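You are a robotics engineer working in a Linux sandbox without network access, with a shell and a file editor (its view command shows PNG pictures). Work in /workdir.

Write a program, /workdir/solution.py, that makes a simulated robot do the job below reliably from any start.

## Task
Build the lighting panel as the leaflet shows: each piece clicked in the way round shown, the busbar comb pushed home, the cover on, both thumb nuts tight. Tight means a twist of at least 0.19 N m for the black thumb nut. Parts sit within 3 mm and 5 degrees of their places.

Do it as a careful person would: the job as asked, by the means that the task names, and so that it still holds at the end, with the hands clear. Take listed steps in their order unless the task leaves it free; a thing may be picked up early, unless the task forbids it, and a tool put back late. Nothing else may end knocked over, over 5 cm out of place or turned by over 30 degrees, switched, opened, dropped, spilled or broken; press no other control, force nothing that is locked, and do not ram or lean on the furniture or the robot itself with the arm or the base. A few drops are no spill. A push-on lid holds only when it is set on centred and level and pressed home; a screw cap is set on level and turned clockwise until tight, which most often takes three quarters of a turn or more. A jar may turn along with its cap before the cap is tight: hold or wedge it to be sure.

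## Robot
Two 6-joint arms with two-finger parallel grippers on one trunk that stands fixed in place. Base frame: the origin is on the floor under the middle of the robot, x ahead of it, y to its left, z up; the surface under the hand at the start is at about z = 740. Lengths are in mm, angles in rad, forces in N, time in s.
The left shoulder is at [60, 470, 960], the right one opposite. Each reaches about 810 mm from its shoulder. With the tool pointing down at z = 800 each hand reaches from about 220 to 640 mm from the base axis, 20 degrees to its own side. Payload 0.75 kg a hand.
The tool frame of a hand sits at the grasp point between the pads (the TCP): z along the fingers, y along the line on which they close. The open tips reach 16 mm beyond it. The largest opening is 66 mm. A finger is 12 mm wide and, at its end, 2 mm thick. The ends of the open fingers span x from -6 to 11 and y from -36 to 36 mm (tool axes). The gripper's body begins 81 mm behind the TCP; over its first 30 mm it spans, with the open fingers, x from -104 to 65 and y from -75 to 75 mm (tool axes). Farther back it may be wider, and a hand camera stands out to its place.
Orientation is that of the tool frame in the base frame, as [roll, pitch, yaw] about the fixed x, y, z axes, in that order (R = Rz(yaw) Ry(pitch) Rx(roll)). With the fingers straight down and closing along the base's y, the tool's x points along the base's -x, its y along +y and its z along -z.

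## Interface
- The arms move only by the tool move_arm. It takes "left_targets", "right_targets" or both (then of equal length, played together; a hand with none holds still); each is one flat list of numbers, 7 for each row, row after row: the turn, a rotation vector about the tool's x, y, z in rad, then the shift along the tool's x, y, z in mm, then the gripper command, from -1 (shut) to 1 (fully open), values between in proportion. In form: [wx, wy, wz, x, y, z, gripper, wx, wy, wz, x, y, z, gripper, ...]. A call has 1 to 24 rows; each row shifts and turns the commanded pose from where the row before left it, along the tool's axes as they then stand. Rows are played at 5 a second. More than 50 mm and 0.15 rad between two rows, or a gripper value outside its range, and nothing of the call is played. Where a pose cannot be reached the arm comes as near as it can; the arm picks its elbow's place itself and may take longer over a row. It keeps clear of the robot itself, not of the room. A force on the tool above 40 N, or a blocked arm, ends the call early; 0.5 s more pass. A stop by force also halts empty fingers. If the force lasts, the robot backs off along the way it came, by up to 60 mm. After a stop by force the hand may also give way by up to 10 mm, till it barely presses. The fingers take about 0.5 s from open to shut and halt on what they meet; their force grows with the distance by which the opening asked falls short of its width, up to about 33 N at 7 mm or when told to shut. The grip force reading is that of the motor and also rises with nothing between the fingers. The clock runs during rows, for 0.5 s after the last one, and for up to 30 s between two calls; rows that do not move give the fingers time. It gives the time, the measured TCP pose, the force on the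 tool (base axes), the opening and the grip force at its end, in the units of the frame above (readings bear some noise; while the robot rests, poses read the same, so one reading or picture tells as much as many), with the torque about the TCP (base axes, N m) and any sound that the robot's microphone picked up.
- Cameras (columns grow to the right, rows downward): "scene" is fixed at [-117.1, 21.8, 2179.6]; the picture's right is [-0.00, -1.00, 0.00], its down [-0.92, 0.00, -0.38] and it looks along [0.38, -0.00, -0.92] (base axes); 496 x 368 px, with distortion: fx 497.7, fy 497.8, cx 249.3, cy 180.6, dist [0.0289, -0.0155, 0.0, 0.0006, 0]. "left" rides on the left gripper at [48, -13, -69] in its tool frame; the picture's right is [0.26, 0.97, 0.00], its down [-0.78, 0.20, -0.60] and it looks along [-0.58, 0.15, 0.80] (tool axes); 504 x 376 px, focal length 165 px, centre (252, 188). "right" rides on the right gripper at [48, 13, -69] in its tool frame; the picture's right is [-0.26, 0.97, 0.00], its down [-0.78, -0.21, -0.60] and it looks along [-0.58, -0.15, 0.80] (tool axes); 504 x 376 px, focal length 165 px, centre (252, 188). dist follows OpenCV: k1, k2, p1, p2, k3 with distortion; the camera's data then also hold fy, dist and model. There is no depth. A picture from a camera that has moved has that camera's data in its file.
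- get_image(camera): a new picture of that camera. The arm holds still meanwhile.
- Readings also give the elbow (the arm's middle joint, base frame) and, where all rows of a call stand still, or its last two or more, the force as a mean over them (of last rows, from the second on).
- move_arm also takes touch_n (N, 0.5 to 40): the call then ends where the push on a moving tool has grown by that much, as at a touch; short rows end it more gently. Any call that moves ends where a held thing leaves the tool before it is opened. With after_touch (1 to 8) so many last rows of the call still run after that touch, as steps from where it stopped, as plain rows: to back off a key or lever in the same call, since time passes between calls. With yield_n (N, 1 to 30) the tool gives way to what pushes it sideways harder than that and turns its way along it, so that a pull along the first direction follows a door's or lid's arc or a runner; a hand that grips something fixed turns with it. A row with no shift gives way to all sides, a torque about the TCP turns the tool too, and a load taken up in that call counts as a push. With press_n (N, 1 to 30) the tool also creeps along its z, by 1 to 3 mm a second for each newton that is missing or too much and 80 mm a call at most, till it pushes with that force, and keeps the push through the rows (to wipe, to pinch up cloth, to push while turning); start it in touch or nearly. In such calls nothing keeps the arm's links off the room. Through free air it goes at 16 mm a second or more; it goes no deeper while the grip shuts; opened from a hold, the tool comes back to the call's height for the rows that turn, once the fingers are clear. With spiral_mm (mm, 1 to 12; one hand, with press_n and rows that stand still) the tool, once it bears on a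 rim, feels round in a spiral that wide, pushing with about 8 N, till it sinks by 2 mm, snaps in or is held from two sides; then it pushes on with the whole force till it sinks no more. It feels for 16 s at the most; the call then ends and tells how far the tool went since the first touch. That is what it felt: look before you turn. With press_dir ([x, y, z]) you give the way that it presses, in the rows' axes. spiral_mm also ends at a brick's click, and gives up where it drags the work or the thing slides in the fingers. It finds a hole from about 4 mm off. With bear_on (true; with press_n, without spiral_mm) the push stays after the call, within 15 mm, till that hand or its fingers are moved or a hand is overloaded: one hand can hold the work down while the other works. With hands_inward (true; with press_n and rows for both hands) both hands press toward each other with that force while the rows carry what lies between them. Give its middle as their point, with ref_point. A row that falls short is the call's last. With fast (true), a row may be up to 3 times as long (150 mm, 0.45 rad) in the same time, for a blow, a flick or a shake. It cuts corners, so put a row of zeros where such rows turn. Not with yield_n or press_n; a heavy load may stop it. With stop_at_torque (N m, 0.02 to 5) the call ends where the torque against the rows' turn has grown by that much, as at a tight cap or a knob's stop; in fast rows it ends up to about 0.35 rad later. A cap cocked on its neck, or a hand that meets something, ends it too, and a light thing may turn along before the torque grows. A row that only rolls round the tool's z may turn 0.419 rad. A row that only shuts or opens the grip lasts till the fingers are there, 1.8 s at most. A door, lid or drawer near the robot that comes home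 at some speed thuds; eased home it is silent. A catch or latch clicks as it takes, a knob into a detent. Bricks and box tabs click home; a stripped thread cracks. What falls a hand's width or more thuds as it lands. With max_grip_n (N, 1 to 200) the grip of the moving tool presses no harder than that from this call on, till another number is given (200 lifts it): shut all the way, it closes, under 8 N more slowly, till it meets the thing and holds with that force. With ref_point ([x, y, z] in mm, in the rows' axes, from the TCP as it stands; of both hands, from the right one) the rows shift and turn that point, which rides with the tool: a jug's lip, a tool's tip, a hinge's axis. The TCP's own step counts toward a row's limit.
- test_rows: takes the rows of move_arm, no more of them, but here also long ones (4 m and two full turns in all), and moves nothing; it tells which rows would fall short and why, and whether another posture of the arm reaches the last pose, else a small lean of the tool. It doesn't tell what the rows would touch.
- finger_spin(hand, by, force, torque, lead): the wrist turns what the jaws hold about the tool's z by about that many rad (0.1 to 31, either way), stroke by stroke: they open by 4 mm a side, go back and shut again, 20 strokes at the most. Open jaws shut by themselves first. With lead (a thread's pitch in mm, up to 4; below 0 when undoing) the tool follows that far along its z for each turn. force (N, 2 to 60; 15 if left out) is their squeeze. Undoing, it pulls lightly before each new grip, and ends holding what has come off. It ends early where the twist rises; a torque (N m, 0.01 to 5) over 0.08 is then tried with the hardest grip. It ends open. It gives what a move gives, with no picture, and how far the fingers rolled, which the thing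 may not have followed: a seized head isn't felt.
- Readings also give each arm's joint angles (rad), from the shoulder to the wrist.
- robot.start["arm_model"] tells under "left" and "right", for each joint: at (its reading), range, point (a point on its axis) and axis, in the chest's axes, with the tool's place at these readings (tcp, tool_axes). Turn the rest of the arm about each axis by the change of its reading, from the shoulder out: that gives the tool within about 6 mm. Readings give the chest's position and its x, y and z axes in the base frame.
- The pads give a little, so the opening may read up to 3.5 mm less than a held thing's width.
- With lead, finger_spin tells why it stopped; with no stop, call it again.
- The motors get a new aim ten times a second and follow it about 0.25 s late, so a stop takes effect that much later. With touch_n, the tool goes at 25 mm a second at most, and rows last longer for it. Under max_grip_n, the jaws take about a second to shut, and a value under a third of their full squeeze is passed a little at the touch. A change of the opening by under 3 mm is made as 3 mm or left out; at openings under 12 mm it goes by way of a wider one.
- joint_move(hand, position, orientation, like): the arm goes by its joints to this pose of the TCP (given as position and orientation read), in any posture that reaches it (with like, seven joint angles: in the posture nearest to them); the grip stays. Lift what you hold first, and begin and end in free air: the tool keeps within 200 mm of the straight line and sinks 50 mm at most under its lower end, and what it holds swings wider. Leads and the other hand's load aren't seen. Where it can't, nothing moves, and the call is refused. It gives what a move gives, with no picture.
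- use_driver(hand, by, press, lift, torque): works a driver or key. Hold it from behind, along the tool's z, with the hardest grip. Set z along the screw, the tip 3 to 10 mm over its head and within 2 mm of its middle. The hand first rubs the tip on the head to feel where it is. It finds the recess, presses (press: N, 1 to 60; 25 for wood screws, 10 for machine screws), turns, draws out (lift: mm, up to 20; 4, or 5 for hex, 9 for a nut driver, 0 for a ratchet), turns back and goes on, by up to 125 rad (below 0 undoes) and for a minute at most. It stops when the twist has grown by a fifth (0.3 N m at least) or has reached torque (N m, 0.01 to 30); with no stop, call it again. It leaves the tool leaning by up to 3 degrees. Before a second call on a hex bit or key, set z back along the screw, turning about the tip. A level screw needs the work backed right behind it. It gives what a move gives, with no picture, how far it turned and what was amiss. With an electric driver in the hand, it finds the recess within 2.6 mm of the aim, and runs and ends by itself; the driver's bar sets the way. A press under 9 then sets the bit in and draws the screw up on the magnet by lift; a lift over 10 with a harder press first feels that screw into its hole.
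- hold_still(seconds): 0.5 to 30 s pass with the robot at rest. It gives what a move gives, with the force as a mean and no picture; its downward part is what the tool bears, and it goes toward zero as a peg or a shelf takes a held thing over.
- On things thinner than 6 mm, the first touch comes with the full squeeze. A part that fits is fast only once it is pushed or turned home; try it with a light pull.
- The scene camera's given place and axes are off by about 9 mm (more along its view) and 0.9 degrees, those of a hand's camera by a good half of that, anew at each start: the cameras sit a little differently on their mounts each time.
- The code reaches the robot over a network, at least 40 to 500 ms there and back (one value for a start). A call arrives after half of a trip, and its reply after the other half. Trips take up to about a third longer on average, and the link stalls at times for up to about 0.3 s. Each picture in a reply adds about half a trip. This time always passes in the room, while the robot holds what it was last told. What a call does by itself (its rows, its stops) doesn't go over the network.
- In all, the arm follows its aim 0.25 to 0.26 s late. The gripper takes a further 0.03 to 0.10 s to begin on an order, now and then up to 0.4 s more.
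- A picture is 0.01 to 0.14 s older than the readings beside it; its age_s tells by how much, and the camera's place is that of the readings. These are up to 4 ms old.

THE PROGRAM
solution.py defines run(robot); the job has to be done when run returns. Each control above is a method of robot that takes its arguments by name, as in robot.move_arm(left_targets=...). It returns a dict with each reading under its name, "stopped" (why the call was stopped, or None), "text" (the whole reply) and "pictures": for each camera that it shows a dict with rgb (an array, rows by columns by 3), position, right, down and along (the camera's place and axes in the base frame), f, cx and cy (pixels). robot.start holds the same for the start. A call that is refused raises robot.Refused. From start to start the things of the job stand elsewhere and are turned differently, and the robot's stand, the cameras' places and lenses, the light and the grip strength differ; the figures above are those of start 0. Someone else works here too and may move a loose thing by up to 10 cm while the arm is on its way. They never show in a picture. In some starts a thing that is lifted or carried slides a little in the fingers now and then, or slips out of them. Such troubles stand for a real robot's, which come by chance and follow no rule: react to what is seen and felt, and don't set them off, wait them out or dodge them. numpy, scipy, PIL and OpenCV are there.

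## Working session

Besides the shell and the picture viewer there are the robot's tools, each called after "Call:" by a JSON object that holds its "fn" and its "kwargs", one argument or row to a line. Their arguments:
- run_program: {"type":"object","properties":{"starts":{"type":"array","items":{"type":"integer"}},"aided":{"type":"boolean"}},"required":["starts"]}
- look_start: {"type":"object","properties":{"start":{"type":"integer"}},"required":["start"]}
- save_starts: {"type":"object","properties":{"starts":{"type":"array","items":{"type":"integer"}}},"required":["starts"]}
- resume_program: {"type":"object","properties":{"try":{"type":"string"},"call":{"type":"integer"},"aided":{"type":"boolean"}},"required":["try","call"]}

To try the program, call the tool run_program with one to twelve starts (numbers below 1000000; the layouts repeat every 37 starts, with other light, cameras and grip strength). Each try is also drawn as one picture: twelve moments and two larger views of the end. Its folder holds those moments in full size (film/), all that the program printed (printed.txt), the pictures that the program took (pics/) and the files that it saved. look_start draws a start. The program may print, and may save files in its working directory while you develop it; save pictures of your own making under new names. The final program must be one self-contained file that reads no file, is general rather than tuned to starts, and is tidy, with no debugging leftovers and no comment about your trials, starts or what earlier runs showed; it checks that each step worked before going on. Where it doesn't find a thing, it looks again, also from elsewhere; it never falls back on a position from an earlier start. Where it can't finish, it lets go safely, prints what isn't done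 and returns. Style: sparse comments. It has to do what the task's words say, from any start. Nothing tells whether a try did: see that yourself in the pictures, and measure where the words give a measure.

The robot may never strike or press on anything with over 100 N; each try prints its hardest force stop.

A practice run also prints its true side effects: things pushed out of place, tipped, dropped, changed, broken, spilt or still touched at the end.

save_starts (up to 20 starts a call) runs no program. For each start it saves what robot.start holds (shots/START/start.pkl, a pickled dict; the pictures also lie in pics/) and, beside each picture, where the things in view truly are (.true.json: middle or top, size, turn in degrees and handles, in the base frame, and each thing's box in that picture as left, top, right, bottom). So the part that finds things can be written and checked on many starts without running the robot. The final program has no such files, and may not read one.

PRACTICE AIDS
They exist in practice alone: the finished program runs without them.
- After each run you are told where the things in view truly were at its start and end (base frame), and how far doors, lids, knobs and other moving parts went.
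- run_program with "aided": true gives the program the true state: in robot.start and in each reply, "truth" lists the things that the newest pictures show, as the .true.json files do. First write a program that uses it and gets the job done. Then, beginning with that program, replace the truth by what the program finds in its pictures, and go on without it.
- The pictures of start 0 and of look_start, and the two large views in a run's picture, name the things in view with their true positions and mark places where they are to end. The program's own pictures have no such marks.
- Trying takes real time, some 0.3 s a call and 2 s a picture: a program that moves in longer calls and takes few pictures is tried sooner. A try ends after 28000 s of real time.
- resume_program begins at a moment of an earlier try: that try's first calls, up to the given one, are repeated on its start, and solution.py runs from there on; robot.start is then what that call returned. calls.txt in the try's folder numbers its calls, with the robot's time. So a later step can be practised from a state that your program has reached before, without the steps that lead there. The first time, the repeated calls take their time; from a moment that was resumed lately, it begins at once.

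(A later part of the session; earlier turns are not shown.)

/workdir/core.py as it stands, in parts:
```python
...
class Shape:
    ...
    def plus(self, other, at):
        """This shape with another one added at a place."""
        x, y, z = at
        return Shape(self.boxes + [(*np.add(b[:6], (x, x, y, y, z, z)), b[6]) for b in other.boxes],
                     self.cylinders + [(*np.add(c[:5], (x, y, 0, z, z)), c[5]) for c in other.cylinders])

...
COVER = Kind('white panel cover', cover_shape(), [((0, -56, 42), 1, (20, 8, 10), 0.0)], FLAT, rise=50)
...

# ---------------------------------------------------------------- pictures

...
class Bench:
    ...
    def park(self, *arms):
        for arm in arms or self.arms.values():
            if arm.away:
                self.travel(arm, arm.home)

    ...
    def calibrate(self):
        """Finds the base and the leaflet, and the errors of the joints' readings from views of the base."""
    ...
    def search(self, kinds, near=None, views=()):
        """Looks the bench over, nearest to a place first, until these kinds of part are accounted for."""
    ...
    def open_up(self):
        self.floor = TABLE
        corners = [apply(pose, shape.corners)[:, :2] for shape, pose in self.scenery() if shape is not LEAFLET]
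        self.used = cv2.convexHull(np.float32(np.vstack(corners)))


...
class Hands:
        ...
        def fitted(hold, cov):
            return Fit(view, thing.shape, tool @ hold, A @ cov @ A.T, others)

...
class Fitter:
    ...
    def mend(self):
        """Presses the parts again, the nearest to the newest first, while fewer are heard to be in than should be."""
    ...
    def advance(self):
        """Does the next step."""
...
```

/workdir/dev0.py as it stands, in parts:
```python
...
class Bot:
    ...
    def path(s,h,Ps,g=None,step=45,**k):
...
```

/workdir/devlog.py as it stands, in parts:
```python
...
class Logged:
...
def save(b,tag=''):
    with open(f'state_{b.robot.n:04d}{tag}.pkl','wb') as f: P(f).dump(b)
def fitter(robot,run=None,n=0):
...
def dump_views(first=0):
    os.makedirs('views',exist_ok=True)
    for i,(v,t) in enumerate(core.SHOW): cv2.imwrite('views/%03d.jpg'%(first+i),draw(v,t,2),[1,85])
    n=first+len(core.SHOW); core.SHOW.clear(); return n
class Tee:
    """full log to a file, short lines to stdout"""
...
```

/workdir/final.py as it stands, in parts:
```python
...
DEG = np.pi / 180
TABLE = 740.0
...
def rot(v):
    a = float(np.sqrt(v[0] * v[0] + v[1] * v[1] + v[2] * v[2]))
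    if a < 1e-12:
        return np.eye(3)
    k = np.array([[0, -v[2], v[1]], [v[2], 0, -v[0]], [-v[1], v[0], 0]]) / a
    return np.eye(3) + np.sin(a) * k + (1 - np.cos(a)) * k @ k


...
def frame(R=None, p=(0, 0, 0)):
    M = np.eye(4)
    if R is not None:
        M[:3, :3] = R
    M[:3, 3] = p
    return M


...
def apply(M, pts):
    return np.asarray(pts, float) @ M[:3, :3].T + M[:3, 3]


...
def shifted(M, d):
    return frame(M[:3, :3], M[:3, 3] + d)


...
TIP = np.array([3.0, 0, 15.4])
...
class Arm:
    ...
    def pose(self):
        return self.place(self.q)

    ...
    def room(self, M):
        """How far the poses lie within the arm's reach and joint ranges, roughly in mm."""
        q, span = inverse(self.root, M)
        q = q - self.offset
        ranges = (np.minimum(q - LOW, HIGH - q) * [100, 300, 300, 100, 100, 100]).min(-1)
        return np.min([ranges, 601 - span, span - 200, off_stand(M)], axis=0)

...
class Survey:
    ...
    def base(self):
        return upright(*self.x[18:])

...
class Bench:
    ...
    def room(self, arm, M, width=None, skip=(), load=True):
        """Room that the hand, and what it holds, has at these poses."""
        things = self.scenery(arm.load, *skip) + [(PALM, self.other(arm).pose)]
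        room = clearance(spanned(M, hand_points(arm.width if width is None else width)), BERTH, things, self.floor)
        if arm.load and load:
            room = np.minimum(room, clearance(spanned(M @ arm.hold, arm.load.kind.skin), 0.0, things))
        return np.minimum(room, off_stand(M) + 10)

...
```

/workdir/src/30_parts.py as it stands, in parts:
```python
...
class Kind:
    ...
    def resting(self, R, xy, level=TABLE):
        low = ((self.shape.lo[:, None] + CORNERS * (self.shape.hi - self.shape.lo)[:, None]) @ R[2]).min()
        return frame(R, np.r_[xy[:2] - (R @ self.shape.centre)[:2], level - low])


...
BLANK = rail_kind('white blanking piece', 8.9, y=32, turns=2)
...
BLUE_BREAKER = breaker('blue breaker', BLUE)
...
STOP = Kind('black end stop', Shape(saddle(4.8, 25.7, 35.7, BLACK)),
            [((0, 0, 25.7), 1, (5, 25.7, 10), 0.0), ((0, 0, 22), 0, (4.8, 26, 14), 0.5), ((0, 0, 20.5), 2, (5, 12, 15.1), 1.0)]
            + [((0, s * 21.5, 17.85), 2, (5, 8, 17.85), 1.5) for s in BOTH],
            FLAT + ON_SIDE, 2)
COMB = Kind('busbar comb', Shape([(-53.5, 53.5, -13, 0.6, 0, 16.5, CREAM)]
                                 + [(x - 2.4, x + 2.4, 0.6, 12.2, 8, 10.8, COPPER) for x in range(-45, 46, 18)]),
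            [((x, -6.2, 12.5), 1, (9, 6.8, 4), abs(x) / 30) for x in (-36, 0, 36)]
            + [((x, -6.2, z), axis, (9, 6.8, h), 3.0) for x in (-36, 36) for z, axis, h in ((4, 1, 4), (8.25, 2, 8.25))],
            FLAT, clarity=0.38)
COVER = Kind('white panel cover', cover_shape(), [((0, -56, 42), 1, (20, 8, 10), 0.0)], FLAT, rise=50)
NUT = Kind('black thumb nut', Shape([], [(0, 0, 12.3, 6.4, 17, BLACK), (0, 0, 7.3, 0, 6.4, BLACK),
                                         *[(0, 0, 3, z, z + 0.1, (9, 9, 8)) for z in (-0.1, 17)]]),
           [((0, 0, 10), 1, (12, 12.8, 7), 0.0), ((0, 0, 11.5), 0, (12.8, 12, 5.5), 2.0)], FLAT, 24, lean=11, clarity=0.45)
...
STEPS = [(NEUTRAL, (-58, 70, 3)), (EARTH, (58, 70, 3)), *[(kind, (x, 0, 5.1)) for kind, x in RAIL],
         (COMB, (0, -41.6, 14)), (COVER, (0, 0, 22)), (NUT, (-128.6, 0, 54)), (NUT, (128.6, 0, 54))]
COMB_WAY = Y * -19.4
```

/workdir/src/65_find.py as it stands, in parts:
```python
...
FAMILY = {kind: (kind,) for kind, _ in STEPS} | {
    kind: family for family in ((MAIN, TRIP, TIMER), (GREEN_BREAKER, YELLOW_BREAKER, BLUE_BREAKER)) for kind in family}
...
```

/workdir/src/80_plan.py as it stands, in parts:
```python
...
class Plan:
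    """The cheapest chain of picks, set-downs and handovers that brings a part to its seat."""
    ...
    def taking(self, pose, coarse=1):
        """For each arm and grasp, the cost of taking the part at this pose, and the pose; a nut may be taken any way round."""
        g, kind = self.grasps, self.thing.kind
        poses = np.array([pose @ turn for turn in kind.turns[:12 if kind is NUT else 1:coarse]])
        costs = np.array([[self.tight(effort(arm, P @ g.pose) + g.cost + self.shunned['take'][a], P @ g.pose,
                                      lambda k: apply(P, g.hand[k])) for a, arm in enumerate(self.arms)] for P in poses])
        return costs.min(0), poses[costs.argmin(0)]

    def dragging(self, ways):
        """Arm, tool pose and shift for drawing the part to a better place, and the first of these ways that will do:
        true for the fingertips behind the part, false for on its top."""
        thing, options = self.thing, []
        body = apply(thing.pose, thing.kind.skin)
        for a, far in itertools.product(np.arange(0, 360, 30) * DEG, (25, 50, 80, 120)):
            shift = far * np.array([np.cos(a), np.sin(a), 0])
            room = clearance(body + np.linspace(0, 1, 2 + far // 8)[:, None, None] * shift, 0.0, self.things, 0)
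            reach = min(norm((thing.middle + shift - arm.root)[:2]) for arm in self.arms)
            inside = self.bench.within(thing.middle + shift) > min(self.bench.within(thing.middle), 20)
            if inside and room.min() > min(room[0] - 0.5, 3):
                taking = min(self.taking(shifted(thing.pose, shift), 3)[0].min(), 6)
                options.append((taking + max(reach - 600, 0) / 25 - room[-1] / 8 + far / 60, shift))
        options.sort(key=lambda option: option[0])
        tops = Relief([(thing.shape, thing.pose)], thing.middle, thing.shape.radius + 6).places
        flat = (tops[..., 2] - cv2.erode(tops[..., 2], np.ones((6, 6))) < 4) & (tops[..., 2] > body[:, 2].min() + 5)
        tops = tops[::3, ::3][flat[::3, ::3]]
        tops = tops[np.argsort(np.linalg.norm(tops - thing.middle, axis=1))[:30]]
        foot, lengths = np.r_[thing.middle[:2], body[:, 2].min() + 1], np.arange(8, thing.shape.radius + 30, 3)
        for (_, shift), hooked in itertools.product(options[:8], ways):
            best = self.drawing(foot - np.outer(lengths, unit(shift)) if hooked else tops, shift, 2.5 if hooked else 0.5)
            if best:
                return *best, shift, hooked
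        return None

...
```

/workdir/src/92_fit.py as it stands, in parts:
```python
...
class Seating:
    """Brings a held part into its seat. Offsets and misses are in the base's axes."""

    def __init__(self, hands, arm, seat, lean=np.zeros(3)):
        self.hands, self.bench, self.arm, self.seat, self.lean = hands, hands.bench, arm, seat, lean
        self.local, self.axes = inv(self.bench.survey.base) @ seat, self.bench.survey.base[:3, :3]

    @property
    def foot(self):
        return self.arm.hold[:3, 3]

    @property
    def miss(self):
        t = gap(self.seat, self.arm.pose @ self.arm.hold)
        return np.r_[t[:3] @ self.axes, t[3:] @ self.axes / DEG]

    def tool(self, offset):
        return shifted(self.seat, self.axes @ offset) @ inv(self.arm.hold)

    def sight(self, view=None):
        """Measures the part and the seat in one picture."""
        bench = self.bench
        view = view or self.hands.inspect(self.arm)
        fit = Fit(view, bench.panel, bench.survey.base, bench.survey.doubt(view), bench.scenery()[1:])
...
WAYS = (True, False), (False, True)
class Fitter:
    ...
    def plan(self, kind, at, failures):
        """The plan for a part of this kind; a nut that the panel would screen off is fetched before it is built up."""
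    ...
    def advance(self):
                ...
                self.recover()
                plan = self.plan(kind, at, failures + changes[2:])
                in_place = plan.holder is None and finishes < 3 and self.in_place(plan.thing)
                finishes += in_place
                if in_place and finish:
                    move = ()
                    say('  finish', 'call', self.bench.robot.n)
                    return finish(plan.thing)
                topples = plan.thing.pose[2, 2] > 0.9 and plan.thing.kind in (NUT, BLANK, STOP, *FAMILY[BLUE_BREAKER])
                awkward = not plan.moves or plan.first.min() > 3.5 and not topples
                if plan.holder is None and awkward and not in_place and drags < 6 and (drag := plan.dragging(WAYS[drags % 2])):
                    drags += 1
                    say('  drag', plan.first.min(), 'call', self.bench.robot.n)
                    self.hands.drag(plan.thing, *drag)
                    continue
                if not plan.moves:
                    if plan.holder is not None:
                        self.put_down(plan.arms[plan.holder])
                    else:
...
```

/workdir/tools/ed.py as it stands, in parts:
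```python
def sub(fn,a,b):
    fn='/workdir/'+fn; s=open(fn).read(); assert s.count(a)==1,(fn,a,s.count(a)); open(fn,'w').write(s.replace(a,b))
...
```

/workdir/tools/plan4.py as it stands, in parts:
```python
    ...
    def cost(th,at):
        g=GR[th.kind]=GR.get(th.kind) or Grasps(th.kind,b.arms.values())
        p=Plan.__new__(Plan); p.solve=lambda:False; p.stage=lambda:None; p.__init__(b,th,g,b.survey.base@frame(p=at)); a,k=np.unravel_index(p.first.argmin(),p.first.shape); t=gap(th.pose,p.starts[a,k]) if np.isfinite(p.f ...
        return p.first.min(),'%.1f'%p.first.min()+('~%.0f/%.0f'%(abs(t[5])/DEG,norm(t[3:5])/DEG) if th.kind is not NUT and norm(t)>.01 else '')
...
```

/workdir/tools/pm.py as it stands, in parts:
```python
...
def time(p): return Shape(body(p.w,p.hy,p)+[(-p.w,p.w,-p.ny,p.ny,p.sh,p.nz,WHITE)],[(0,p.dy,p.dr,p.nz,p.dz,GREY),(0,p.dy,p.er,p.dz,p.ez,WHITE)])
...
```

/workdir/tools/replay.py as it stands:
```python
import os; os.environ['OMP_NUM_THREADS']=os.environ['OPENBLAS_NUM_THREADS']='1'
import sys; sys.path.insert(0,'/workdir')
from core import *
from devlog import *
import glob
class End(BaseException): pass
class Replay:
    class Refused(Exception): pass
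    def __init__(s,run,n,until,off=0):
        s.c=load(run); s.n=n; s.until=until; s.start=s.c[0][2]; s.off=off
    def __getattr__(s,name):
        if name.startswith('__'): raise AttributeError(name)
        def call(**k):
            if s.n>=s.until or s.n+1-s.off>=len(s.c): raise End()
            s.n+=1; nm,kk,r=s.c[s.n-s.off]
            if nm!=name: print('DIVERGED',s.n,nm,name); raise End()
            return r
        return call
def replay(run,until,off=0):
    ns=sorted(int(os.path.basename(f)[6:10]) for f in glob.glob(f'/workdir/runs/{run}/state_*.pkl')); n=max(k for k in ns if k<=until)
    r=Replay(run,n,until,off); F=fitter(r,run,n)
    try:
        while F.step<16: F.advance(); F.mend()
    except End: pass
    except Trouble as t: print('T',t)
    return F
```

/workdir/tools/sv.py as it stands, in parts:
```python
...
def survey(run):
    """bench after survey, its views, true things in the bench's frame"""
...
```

```bash
cd /workdir && export OMP_NUM_THREADS=1 OPENBLAS_NUM_THREADS=1 && python - <<'EOF'
import sys; sys.path.insert(0,'tools')
from ed import sub
sub('src/30_parts.py',"""for z, axis, h in ((4, 1, 4), (8.25, 2, 8.25))],
            FLAT, clarity=0.38)""","""for z, axis, h in ((4, 1, 4), (8.25, 2, 8.25))]
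            + [((0, 6.4, 9.4), 0, (29.4, 7, 8), 3.5)], FLAT, clarity=0.38)""")
sub('src/80_plan.py','''    def dragging(self, ways):''','''    @property
    def awkward(self):
        """Whether the part had better be drawn to another place than taken where it lies."""
        thing = self.thing
        topples = thing.pose[2, 2] > 0.9 and thing.kind in (NUT, BLANK, STOP, *FAMILY[BLUE_BREAKER])
        perched = apply(thing.pose, thing.kind.skin)[:, 2].min() > TABLE + 6
        return self.holder is None and (not self.moves or self.first.min() > 3.5 and not (topples or perched))

    def dragging(self, ways):''')
sub('src/80_plan.py','''                taking = min(self.taking(shifted(thing.pose, shift), 3)[0].min(), 6)
                options.append((taking + max(reach - 600, 0) / 25 - room[-1] / 8 + far / 60, shift))''',
'''                taking = self.taking(shifted(thing.pose, shift), 3)[0].min()
                if not self.moves or taking < self.first.min() - 0.7:
                    options.append((min(taking, 6) + max(reach - 600, 0) / 25 - room[-1] / 8 + far / 60, shift))''')
sub('src/92_fit.py','''                topples = plan.thing.pose[2, 2] > 0.9 and plan.thing.kind in (NUT, BLANK, STOP, *FAMILY[BLUE_BREAKER])
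                awkward = not plan.moves or plan.first.min() > 3.5 and not topples
                if plan.holder is None and awkward and not in_place and drags < 6 and (drag := plan.dragging(WAYS[drags % 2])):''',
'''                if plan.awkward and not in_place and drags < 6 and (drag := plan.dragging(WAYS[drags % 2])):''')
EOF
./build.sh && cd tools && python - <<'EOF'
from replay import *
run='054_start93'; n=520; F=fitter(Replay(run,n,n),run,n); b=F.bench; t0=time.time(); g=F.grasps(COMB); print(len(g.pose),time.time()-t0)
k=np.flatnonzero(g.width>50)
for i in k[g.pose[k,0,1]>0]: print(i,g.pose[i,:3,2],apply(g.pose[i],TIP),g.cost[i],np.isfinite(g.passing[i]).sum())
th=[t for t in b.loose if t.kind is COMB][0]; base=b.survey.base; seat=base@frame(p=STEPS[12][1]+COMB_WAY)
for yaw,xy,z in((180,(7,8),73),(0,(-54,7),73),(0,(40,40),49),(0,(-10,50),3),(180,(-10,50),3),(180,(-60,50),3),(0,(-60,-66),19),(180,(-17,-81),14),(0,(0,-150),0)):
    th.pose=COMB.resting(base[:3,:3]@rot(Z*yaw*DEG)@rot(X*np.pi/2),apply(base,np.r_[xy,0]),TABLE+z); p=Plan(b,th,g,seat)
    print(yaw,xy,z,p.first.min(),p.cost,[(w,a.hand,int(k)) for w,a,k,_ in p.moves],p.awkward)
EOF
```

```text
228 0.5713710784912109
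212 [ 0.   -0.71  0.71] [0.   6.15 9.65] 4.018765368339858 80
214 [ 0.   -0.87  0.5 ] [0.   5.43 9.96] 3.9729385125665613 83
216 [ 0.   -0.97  0.26] [ 0.    3.46 10.19] 3.8573785891902106 81
219 [ 0. -1.  0.] [0.  2.2 9.4] 3.787999999688 84
220 [ 0. -1.  0.] [0.  6.2 9.4] 4.027999999688 84
222 [-0.   -0.97 -0.26] [0.   3.46 8.61] 3.8573785891902106 76
224 [-0.   -0.87 -0.5 ] [0.   4.57 8.34] 3.9129385125665612 61
226 [-0.   -0.71 -0.71] [0.   5.44 8.44] 3.9587653683398583 50
227 [-0.   -0.5  -0.87] [0.   6.03 8.76] 3.9956152420618936 30
180 (7, 8) 73 3.8596133396721304 14.810501072658067 [('take', 'left', 217), ('pass', 'right', 28), ('fit', 'right', 28)] False
0 (-54, 7) 73 3.8250160461468043 9.651537586934339 [('take', 'left', 225), ('set', 'left', 225), ('take', 'left', 30), ('fit', 'left', 30)] False
0 (40, 40) 49 4.175244635147137 19.204710452523848 [('take', 'left', 222), ('pass', 'right', 26), ('set', 'right', 26), ('take', 'right', 28), ('fit', 'right', 28)] False
0 (-10, 50) 3 inf inf [] True
180 (-10, 50) 3 inf inf [] True
180 (-60, 50) 3 4.843335016199562 19.837200871249934 [('take', 'left', 222), ('pass', 'right', 26), ('set', 'right', 26), ('take', 'right', 28), ('fit', 'right', 28)] True
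0 (-60, -66) 19 3.8011209981601453 9.702204848114096 [('take', 'left', 225), ('set', 'left', 225), ('take', 'left', 30), ('fit', 'left', 30)] False
180 (-17, -81) 14 3.8091334670826855 14.773459805140483 [('take', 'left', 219), ('pass', 'right', 28), ('fit', 'right', 28)] False
0 (0, -150) 0 3.7609800723069227 14.132715345090446 [('take', 'right', 199), ('pass', 'left', 31), ('fit', 'left', 31)] True
```

```bash
cd /workdir && cat > tools/driver385.py <<'EOF'
import os; os.environ['OMP_NUM_THREADS']=os.environ['OPENBLAS_NUM_THREADS']='1'
import sys; sys.path.insert(0,'/workdir')
from core import *
from devlog import *
cv2.setNumThreads(1)
def run(robot):
    robot=Logged(robot,450); Tee(); nv=0
    s=dict(robot.move_arm(left_targets=[0,0,0,0,0,-30,1]*3+[0,0,0,0,0,0,1]*5,right_targets=[0,0,0,0,0,0,1]*8))
    s['pictures']={c:robot.get_image(camera=c)['pictures'][c] for c in ('left','right','scene')}; robot.start=s
    F=fitter(robot); b=F.bench
    try:
        for k,at in STEPS[:12]: b.panel=b.panel.plus(k.shape,at); b.fitted.append(k)
        b.clicks=12; b.floor=TABLE+100
        b.search([COVER,NUT],views=b.calibrate()); b.open_up()
        b.used=cv2.convexHull(np.float32([(250,-340),(600,-340),(660,540),(300,600),(240,100)]))
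        b.lost.append((COMB,apply(b.survey.base,(0,30,50)),True)); save(b)
        F.advance(); F.mend(); save(F.bench,'_%d'%F.step); b.park()
    except Exception: print('FAILED',traceback.format_exc()[-300:].replace('\n ','\n.'))
    dump_views(nv); print('step',F.step,'call',robot.n)
EOF
cp tools/driver385.py solution.py
```

```text
(no output)
```

Call:
{"fn": "resume_program", "kwargs": {
  "try": "056_start385",
  "call": 614,
  "aided": true
}}

```text
start 385: the program ran to its end; ended at 1851 s after 118 calls; force stops 0; side effects: none; picture: runs/057_start385/film.png
truly, at the start (base frame, mm): busbar comb middle [585.0, 195.0, 748.0], turned -104.0 degrees; white panel cover middle [411.0, 465.0, 766.0], turned 90.0 degrees; blue neutral bar middle [638.0, 504.0, 748.0], turned -161.0 degrees; green earth bar middle [574.0, 341.0, 748.0], turned -59.0 degrees; red main switch middle [453.0, -151.0, 758.0], turned -70.0 degrees; black earth leakage trip middle [263.0, 110.0, 758.0], turned -93.0 degrees; green breaker middle [341.0, -208.0, 778.0], turned -72.0 degrees; green breaker middle [375.0, -55.0, 778.0], turned -93.0 degrees; yellow breaker middle [321.0, -264.0, 778.0], turned -91.0 degrees; blue breaker middle [308.0, -128.0, 778.0], turned -80.0 degrees; blue breaker middle [476.0, -74.0, 778.0], turned -102.0 degrees; grey time switch middle [586.0, -318.0, 758.0], turned -138.0 degrees; white blanking piece middle [582.0, -57.0, 749.0], turned -89.0 degrees; black end stop middle [460.0, -268.0, 745.0], turned -98.0 degrees; black thumb nut middle [449.0, -361.0, 748.0], turned -120.0 degrees; black thumb nut middle [334.0, -338.0, 748.0], turned 111.0 degrees
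truly, at the end (base frame, mm): busbar comb middle [475.0, 211.0, 758.0], turned -90.0 degrees; white panel cover middle [411.0, 465.0, 766.0], turned 90.0 degrees; blue neutral bar middle [495.0, 183.0, 756.0], turned -90.0 degrees; green earth bar middle [495.0, 67.0, 756.0], turned -90.0 degrees; red main switch middle [425.0, 215.0, 784.0], turned -90.0 degrees; black earth leakage trip middle [425.0, 179.0, 784.0], turned -90.0 degrees; green breaker middle [425.0, 134.0, 784.0], turned -90.0 degrees; green breaker middle [425.0, 152.0, 784.0], turned -90.0 degrees; yellow breaker middle [425.0, 116.0, 784.0], turned -90.0 degrees; blue breaker middle [425.0, 98.0, 784.0], turned -90.0 degrees; blue breaker middle [425.0, 80.0, 784.0], turned -90.0 degrees; grey time switch middle [425.0, 53.0, 782.0], turned -90.0 degrees; white blanking piece middle [425.0, 26.0, 779.0], turned -90.0 degrees; black end stop middle [425.0, 12.0, 763.0], turned -90.0 degrees; black thumb nut middle [449.0, -361.0, 748.0], turned -120.0 degrees; black thumb nut middle [334.0, -338.0, 748.0], turned 111.0 degrees
Setback: the busbar comb is not as it was.
Setback: found no way to bring the busbar comb.
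Setback: found no way to bring the busbar comb.
Setback: found no way to bring the busbar comb.
FAILED ost recent call last):
. File "solution.py", line 17, in run
.   F.advance(); F.mend(); save(F.bench,'_%d'%F.step); b.park()
.   ~~~~~~~~~^^
. File "/workdir/core.py", line 2583, in advance
.   raise Trouble('the %s could not be fitted' % kind.name)
core.Trouble: the busbar comb could not be fitted

step 12 call 118
```

```bash
cd /workdir && cat runs/057_start385/log.txt | cut -c1-200; cat tools/tr.py; python tools/tr.py 057_start385 "busbar comb" 0 118 | cut -c1-160 | head -50
```

```text
  drag inf call 51
   look 0.48 [2639.     0.7    0.7    1. ] [-0.6 -0.2 -2.4 -0.3  2.6 -0.1] 1746.68
   drag False [ 0. 50.  0.] [-1.7  0.2  1.1 -0.1  0.  -0.3] [-3.5  3.3  9. ]
   dragged [-5.7 46.8 -0.1  0.1  0.1 -1. ] [ 5.7 -7.2  4. ]
  drag inf call 62
   look 0.32 [1924.6    0.6    0.5    1. ] [ 1.4 -0.1 -0.2 -1.8 -2.9 -0.4] 1746.68
   drag False [ 0. 80.  0.] [ 0.3 -0.3  2.3 -0.1 -0.3  0. ] [-4.   2.1 10.1]
   dragged [ 3.1 88.7 -0.4  0.5 -0.2  0.5] [ 5.5 -3.6  1.7]
  drag inf call 73
   look 0.59 [1993.2    0.6    0.5    1. ] [ 0.5 -4.1 -2.  -2.3  0.2 -0.4] 1625.49
   drag False [ 0. 25.  0.] [-1.   0.8 -5.1  0.3  0.1 -0.2] [ 0.9 -0.6  2.5]
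   dragged [-3.9  1.7 -5.5 -1.  -1.2 -1.8] [ 13.4 -19.1  -0.4]
  drag inf call 83
   look 0.57 [1978.2    0.6    0.5    1. ] [ 0.3 -1.  -0.9 -0.1  0.   0.4] 1625.49
   drag False [ 0. 50.  0.] [-1.5  1.2 -5.   0.1  0.1  0.1] [ 0.2 -0.1  1.9]
   dragged [-3.7  2.7 -3.3 -3.2 -3.  -2.9] [ 20.1 -31.2  -7. ]
  drag inf call 93
   look 0.61 [2083.2    0.6    0.6    1. ] [ 0.6 -8.6 -0.8 -0.1 -0.   0.6] 1625.49
   drag False [ 0. 50.  0.] [-1.6  1.1 -5.6  0.2  0.   0.1] [ 0.8 -0.5  0.8]
   dragged [-3.6 10.3 -4.1 -2.6 -2.8 -2.5] [ 18.7 -26.7   0.5]
  drag inf call 103
  trouble at call 106
Setback: the busbar comb is not as it was.
   forget busbar comb [473.4 211.3 756. ]
  trouble at call 106
Setback: found no way to bring the busbar comb.
   forget busbar comb [469.9 214.  755.4]
  trouble at call 112
Setback: found no way to bring the busbar comb.
   forget busbar comb [471.7 215.5 750.7]
  trouble at call 118
Setback: found no way to bring the busbar comb.
FAILED ost recent call last):
. File "solution.py", line 17, in run
.   F.advance(); F.mend(); save(F.bench,'_%d'%F.step); b.park()
.   ~~~~~~~~~^^
. File "/workdir/core.py", line 2583, in advance
.   raise Trouble('the %s could not be fitted' % kind.name)
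core.Trouble: the busbar comb could not be fitted

step 12 call 118
from replay import *
run,name,a,b=sys.argv[1],sys.argv[2],int(sys.argv[3]),int(sys.argv[4]); c=load(run); prev=None
for i in range(a,min(b,len(c))):
    r=c[i][2]; t=[(x['centre'],x['yaw'],x['tilt']) for x in truth(r) if name in x['name']]
    hand=[h for h in HANDS if h+'_targets' in c[i][1]]
    if t!=prev or len(sys.argv)>5: print(i,c[i][0],t,*[(h[0],np.round(r[h+'_position']).tolist(),r[h+'_width']) for h in hand])
    prev=t
0 start [([475.0, 130.0, 758.0], -90.0, 109)]
57 move_arm [([475.0, 130.0, 758.0], -90.0, 110)] ('l', [481.0, 133.0, 778.0], 0.0)
58 move_arm [([475.0, 156.0, 758.0], -90.0, 111)] ('l', [478.0, 179.0, 777.0], 0.0)
60 move_arm [([475.0, 157.0, 758.0], -90.0, 109)] ('l', [483.0, 185.0, 828.0], 0.0)
69 move_arm [([475.0, 211.0, 761.0], -89.0, 99)] ('l', [489.0, 261.0, 775.0], 0.0)
71 move_arm [([475.0, 211.0, 758.0], -90.0, 110)] ('l', [494.0, 262.0, 828.0], 0.0)
78 move_arm [([475.0, 211.0, 758.0], -90.0, 109)] ('l', [482.0, 215.0, 780.0], 0.0)
79 move_arm [([474.0, 212.0, 758.0], -90.0, 111)] ('l', [479.0, 216.0, 780.0], 0.0)
80 move_arm [([475.0, 211.0, 758.0], -90.0, 110)] ('l', [479.0, 216.0, 781.0], 0.0)
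81 move_arm [([475.0, 211.0, 758.0], -90.0, 109)] ('l', [485.0, 217.0, 833.0], 0.0)
89 move_arm [([474.0, 212.0, 760.0], -90.0, 111)] ('l', [478.0, 217.0, 782.0], 0.0)
90 move_arm [([475.0, 211.0, 758.0], -90.0, 110)] ('l', [479.0, 216.0, 784.0], 0.0)
99 move_arm [([474.0, 212.0, 759.0], -90.0, 111)] ('l', [478.0, 217.0, 781.0], 0.0)
100 move_arm [([475.0, 211.0, 759.0], -90.0, 110)] ('l', [478.0, 216.0, 781.0], 0.0)
101 move_arm [([475.0, 211.0, 758.0], -90.0, 109)] ('l', [484.0, 217.0, 833.0], 0.0)
```

```bash
cd /workdir && sed -n 570,616p runs/056_start385/calls.txt | awk '{printf "%s:%s:%s ", $1,$2,$4}'; python - <<'EOF'
import cv2,numpy as np,glob,os
sel=['645_right','652_right','658_left','660_left','662_left','670_left','675_right','681_left','683_left']
ims=[]
for s in sel:
    im=cv2.imread('runs/056_start385/pics/%s.png'%s); im=cv2.rotate(im,cv2.ROTATE_180); cv2.putText(im,s,(5,20),0,0.6,(0,255,255),2); ims.append(im)
cv2.imwrite('v/a.png',np.vstack([np.hstack(ims[i:i+3]) for i in range(0,9,3)]))
EOF
```

```text
570:1377.5:move_arm 571:1379.8:move_arm 572:1380.3:get_image 573:1385.3:move_arm 574:1386.7:move_arm 575:1389.2:move_arm 576:1390.3:joint_move 577:1392.5:move_arm 578:1393.0:get_image 579:1396.4:move_arm 580:1396.8:get_image 581:1400.8:move_arm 582:1401.3:get_image 583:1435.9:move_arm 584:1440.8:move_arm 585:1441.3:get_image 586:1444.0:move_arm 587:1445.9:move_arm 588:1449.1:move_arm 589:1450.5:move_arm 590:1453.3:move_arm 591:1455.1:move_arm 592:1455.5:get_image 593:1461.5:move_arm 594:1466.7:move_arm 595:1467.1:get_image 596:1469.1:move_arm 597:1469.5:get_image 598:1473.5:move_arm 599:1474.0:get_image 600:1504.5:move_arm 601:1504.9:get_image 602:1507.7:move_arm 603:1509.5:move_arm 604:1511.4:move_arm 605:1514.6:move_arm 606:1516.0:move_arm 607:1518.8:move_arm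 608:1520.6:move_arm 609:1521.0:get_image 610:1523.5:joint_move 611:1528.7:move_arm 612:1534.5:move_arm 613:1535.7:move_arm 614:1536.2:get_image 615:1537.7:joint_move 616:1543.5:move_arm 
```

View /workdir/v/a.png

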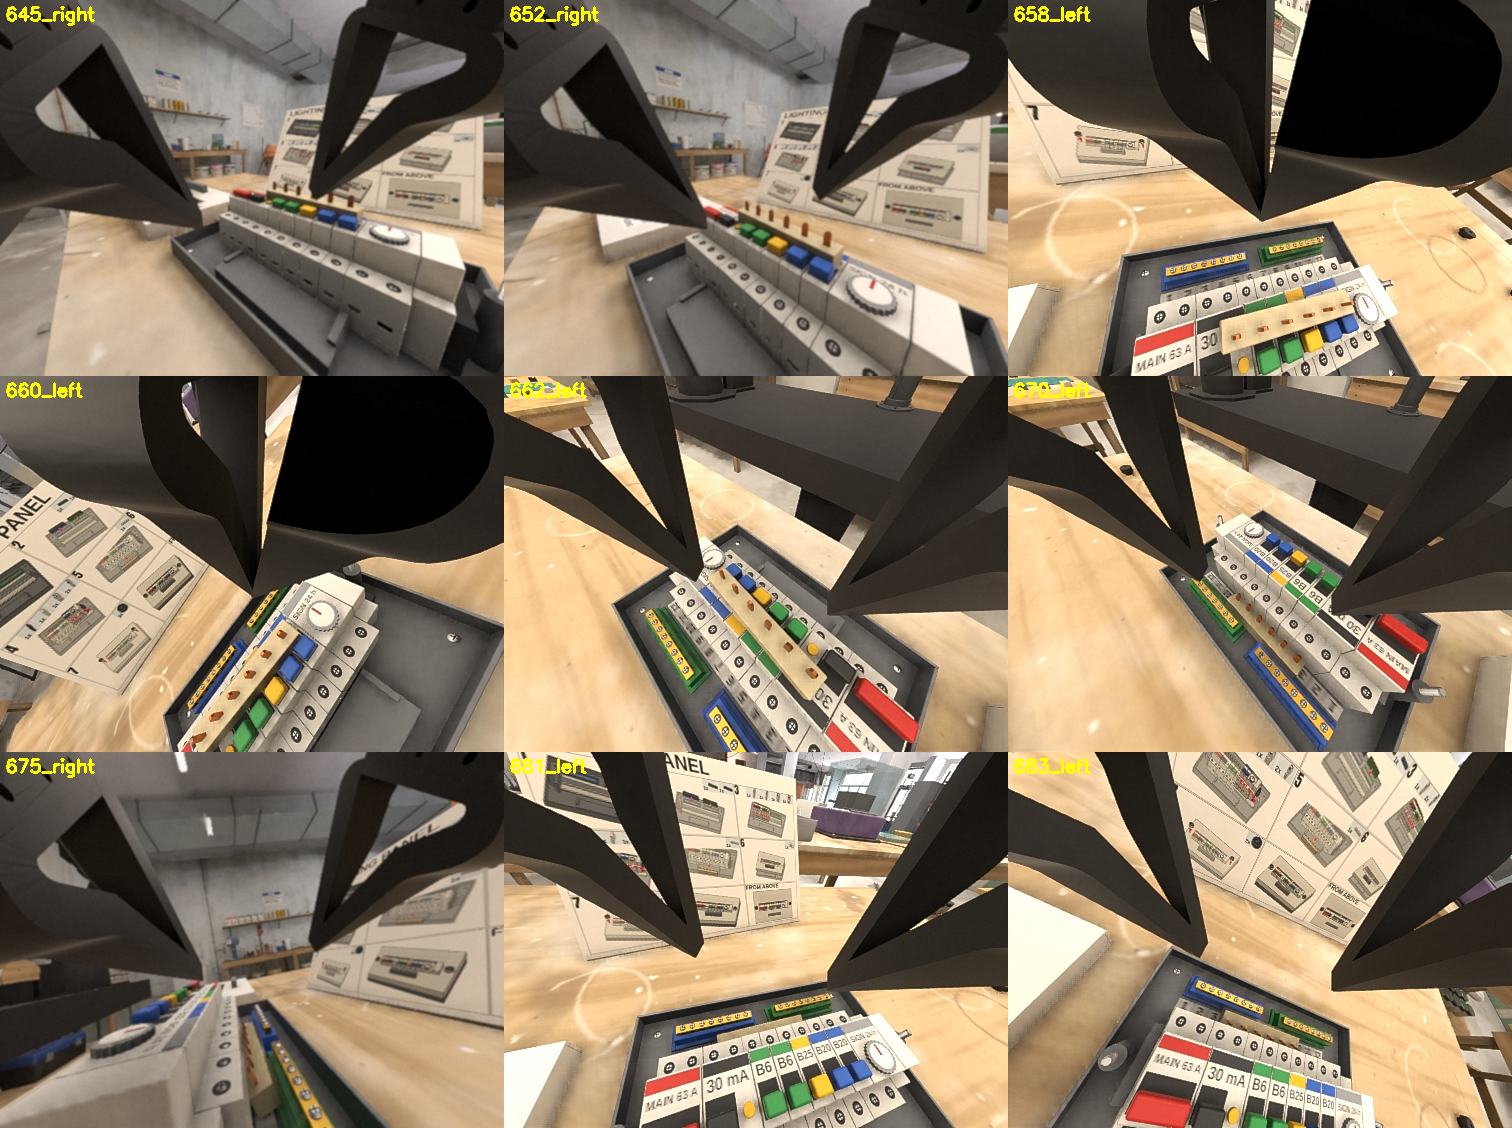

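Call:
{"fn": "resume_program", "kwargs": {
  "try": "056_start385",
  "call": 582,
  "aided": true
}}

```text
start 385: the program ran to its end; ended at 1681 s after 107 calls; force stops 0; side effects: none; picture: runs/058_start385/film.png
truly, at the start (base frame, mm): busbar comb middle [585.0, 195.0, 748.0], turned -104.0 degrees; white panel cover middle [411.0, 465.0, 766.0], turned 90.0 degrees; blue neutral bar middle [638.0, 504.0, 748.0], turned -161.0 degrees; green earth bar middle [574.0, 341.0, 748.0], turned -59.0 degrees; red main switch middle [453.0, -151.0, 758.0], turned -70.0 degrees; black earth leakage trip middle [263.0, 110.0, 758.0], turned -93.0 degrees; green breaker middle [341.0, -208.0, 778.0], turned -72.0 degrees; green breaker middle [375.0, -55.0, 778.0], turned -93.0 degrees; yellow breaker middle [321.0, -264.0, 778.0], turned -91.0 degrees; blue breaker middle [308.0, -128.0, 778.0], turned -80.0 degrees; blue breaker middle [476.0, -74.0, 778.0], turned -102.0 degrees; grey time switch middle [586.0, -318.0, 758.0], turned -138.0 degrees; white blanking piece middle [582.0, -57.0, 749.0], turned -89.0 degrees; black end stop middle [460.0, -268.0, 745.0], turned -98.0 degrees; black thumb nut middle [449.0, -361.0, 748.0], turned -120.0 degrees; black thumb nut middle [334.0, -338.0, 748.0], turned 111.0 degrees
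truly, at the end (base frame, mm): busbar comb middle [383.0, 125.0, 762.0], turned -90.0 degrees; white panel cover middle [411.0, 465.0, 766.0], turned 90.0 degrees; blue neutral bar middle [495.0, 183.0, 756.0], turned -90.0 degrees; green earth bar middle [495.0, 67.0, 756.0], turned -90.0 degrees; red main switch middle [425.0, 215.0, 784.0], turned -90.0 degrees; black earth leakage trip middle [425.0, 179.0, 784.0], turned -90.0 degrees; green breaker middle [425.0, 134.0, 784.0], turned -90.0 degrees; green breaker middle [425.0, 152.0, 784.0], turned -90.0 degrees; yellow breaker middle [425.0, 116.0, 784.0], turned -90.0 degrees; blue breaker middle [425.0, 98.0, 784.0], turned -90.0 degrees; blue breaker middle [425.0, 80.0, 784.0], turned -90.0 degrees; grey time switch middle [425.0, 53.0, 782.0], turned -90.0 degrees; white blanking piece middle [425.0, 26.0, 779.0], turned -90.0 degrees; black end stop middle [425.0, 12.0, 763.0], turned -90.0 degrees; black thumb nut middle [449.0, -361.0, 748.0], turned -120.0 degrees; black thumb nut middle [334.0, -338.0, 748.0], turned 111.0 degrees
step 13 call 107
```

```bash
cd /workdir; cat runs/058_start385/log.txt | cut -c1-200 | head -70
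```

```text
  takeL setL takeL fitL 226 cost 9.94 call 53 tilt 48.19 room 52.77
   look 0.66 [2338.2    0.7    0.7    1. ] [ 0.5 -0.5  0.  -0.3 -2.3 -0.1] 1577.38
   near 15 [ 0.3 -0.6  0.1 -0.  -0.2  0. ] [0. 0. 0. 0. 0. 0.]
   in width 57.7 58.8
   held 0.66 0.67 0.66 [-0.5 -0.  -0.2 -0.1  2.6 -0.1] 57.7 7191.63
  setL takeL fitL 228 cost 5.04 call 61 tilt 42.2 room 78.04
   held 0.57 0.52 0.57 [ 0.1 -0.4 -0.2 -1.3 -0.6 -0.3] 57.7 12736.29
   down 3 [ 1.   1.1 -1.2  0.  -0.3 -0.2] [-5.7 -1.5  3.1]
  takeL fitL 30 cost 0.99 call 70 tilt 0.0 room 43.69
   look 0.48 [856.7   0.9   0.2   1. ] [-1.3 -0.4  0.2  0.1  0.  -0.1] 12736.29
   near 15 [-0.5 -0.3  0.4  0.  -0.1  0.1] [0. 0. 0. 0. 0. 0.]
   in width 12.9 13.6
   wide 40.55 41.77
   held 0.49 0.49 0.49 [ 1.3  0.7 -0.3  0.4 -0.4  0.1] 12.9 19671.05
  fitL 228 cost 0.34 call 79 tilt 0.5 room 76.31
   held 0.59 0.58 0.59 [ 0.2  0.1  0.4  0.4 -0.8 -0.1] 12.9 29587.87
   panel 0.57 [ 0.2 -0.6  0.  -0.3  0.1  0. ] miss [-0.6 -0.6 46.   0.6  0.9 -0.4]
   hover [ 0  0 10] [ 0.6 -0.5 10.2  0.2  0.  -0.3]
   held 0.6 0.6 0.6 [-0.1  0.  -0.1 -0.1  0.3  0.1] 12.9 39714.34
   panel 0.49 [ 0.1  0.1 -0.2 -0.4 -0.  -0.1] miss [ 1.4 -0.5 10.4 -0.2  0.  -0.1]
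   hover [0. 0. 8.] [-0.7  0.   8.3 -0.2  0.2 -0. ]
   nudged [-0.5  0.4  3.1 -0.2  0.2  0. ]
   bear 1.5 [ 0.   0.  -1.9] [ 0.1  0.6 -0.5 -0.1 -0.1  0. ] [ 0.5 -1.   8.9]
   bear 1.5 [ 0.   0.  -5.5] [ 0.7  1.2 -0.6  0.2 -0.4 -0. ] [-2.6  2.1 10.6]
   press left 0.58 [ 1.1 -0.5 -1.   0.1  0.2  0.2] [-4.5  0.9 -0.5 -0.1 -0.1 -0.1]
   pushed 8 [ 5.9 -5.   0.1] [  1.2 -12.3   1.5]
   pushed 14 [ 6.  -4.8 -0.1] [  1.1 -17.7   1.9]
   pushed 20 [ 4.8 -4.4 -1.3] [ -0.6 -24.1   5.7]
   placed 0.6 0.13 0.59 [1522.7    0.6    0.5    0.6] [ 0.6  0.2  0.   0.1 -0.2  0.1]
step 13 call 107
```

```bash
cd /workdir; cp tools/driver.py solution.py; cp core.py core_059.py
```

```text
(no output)
```

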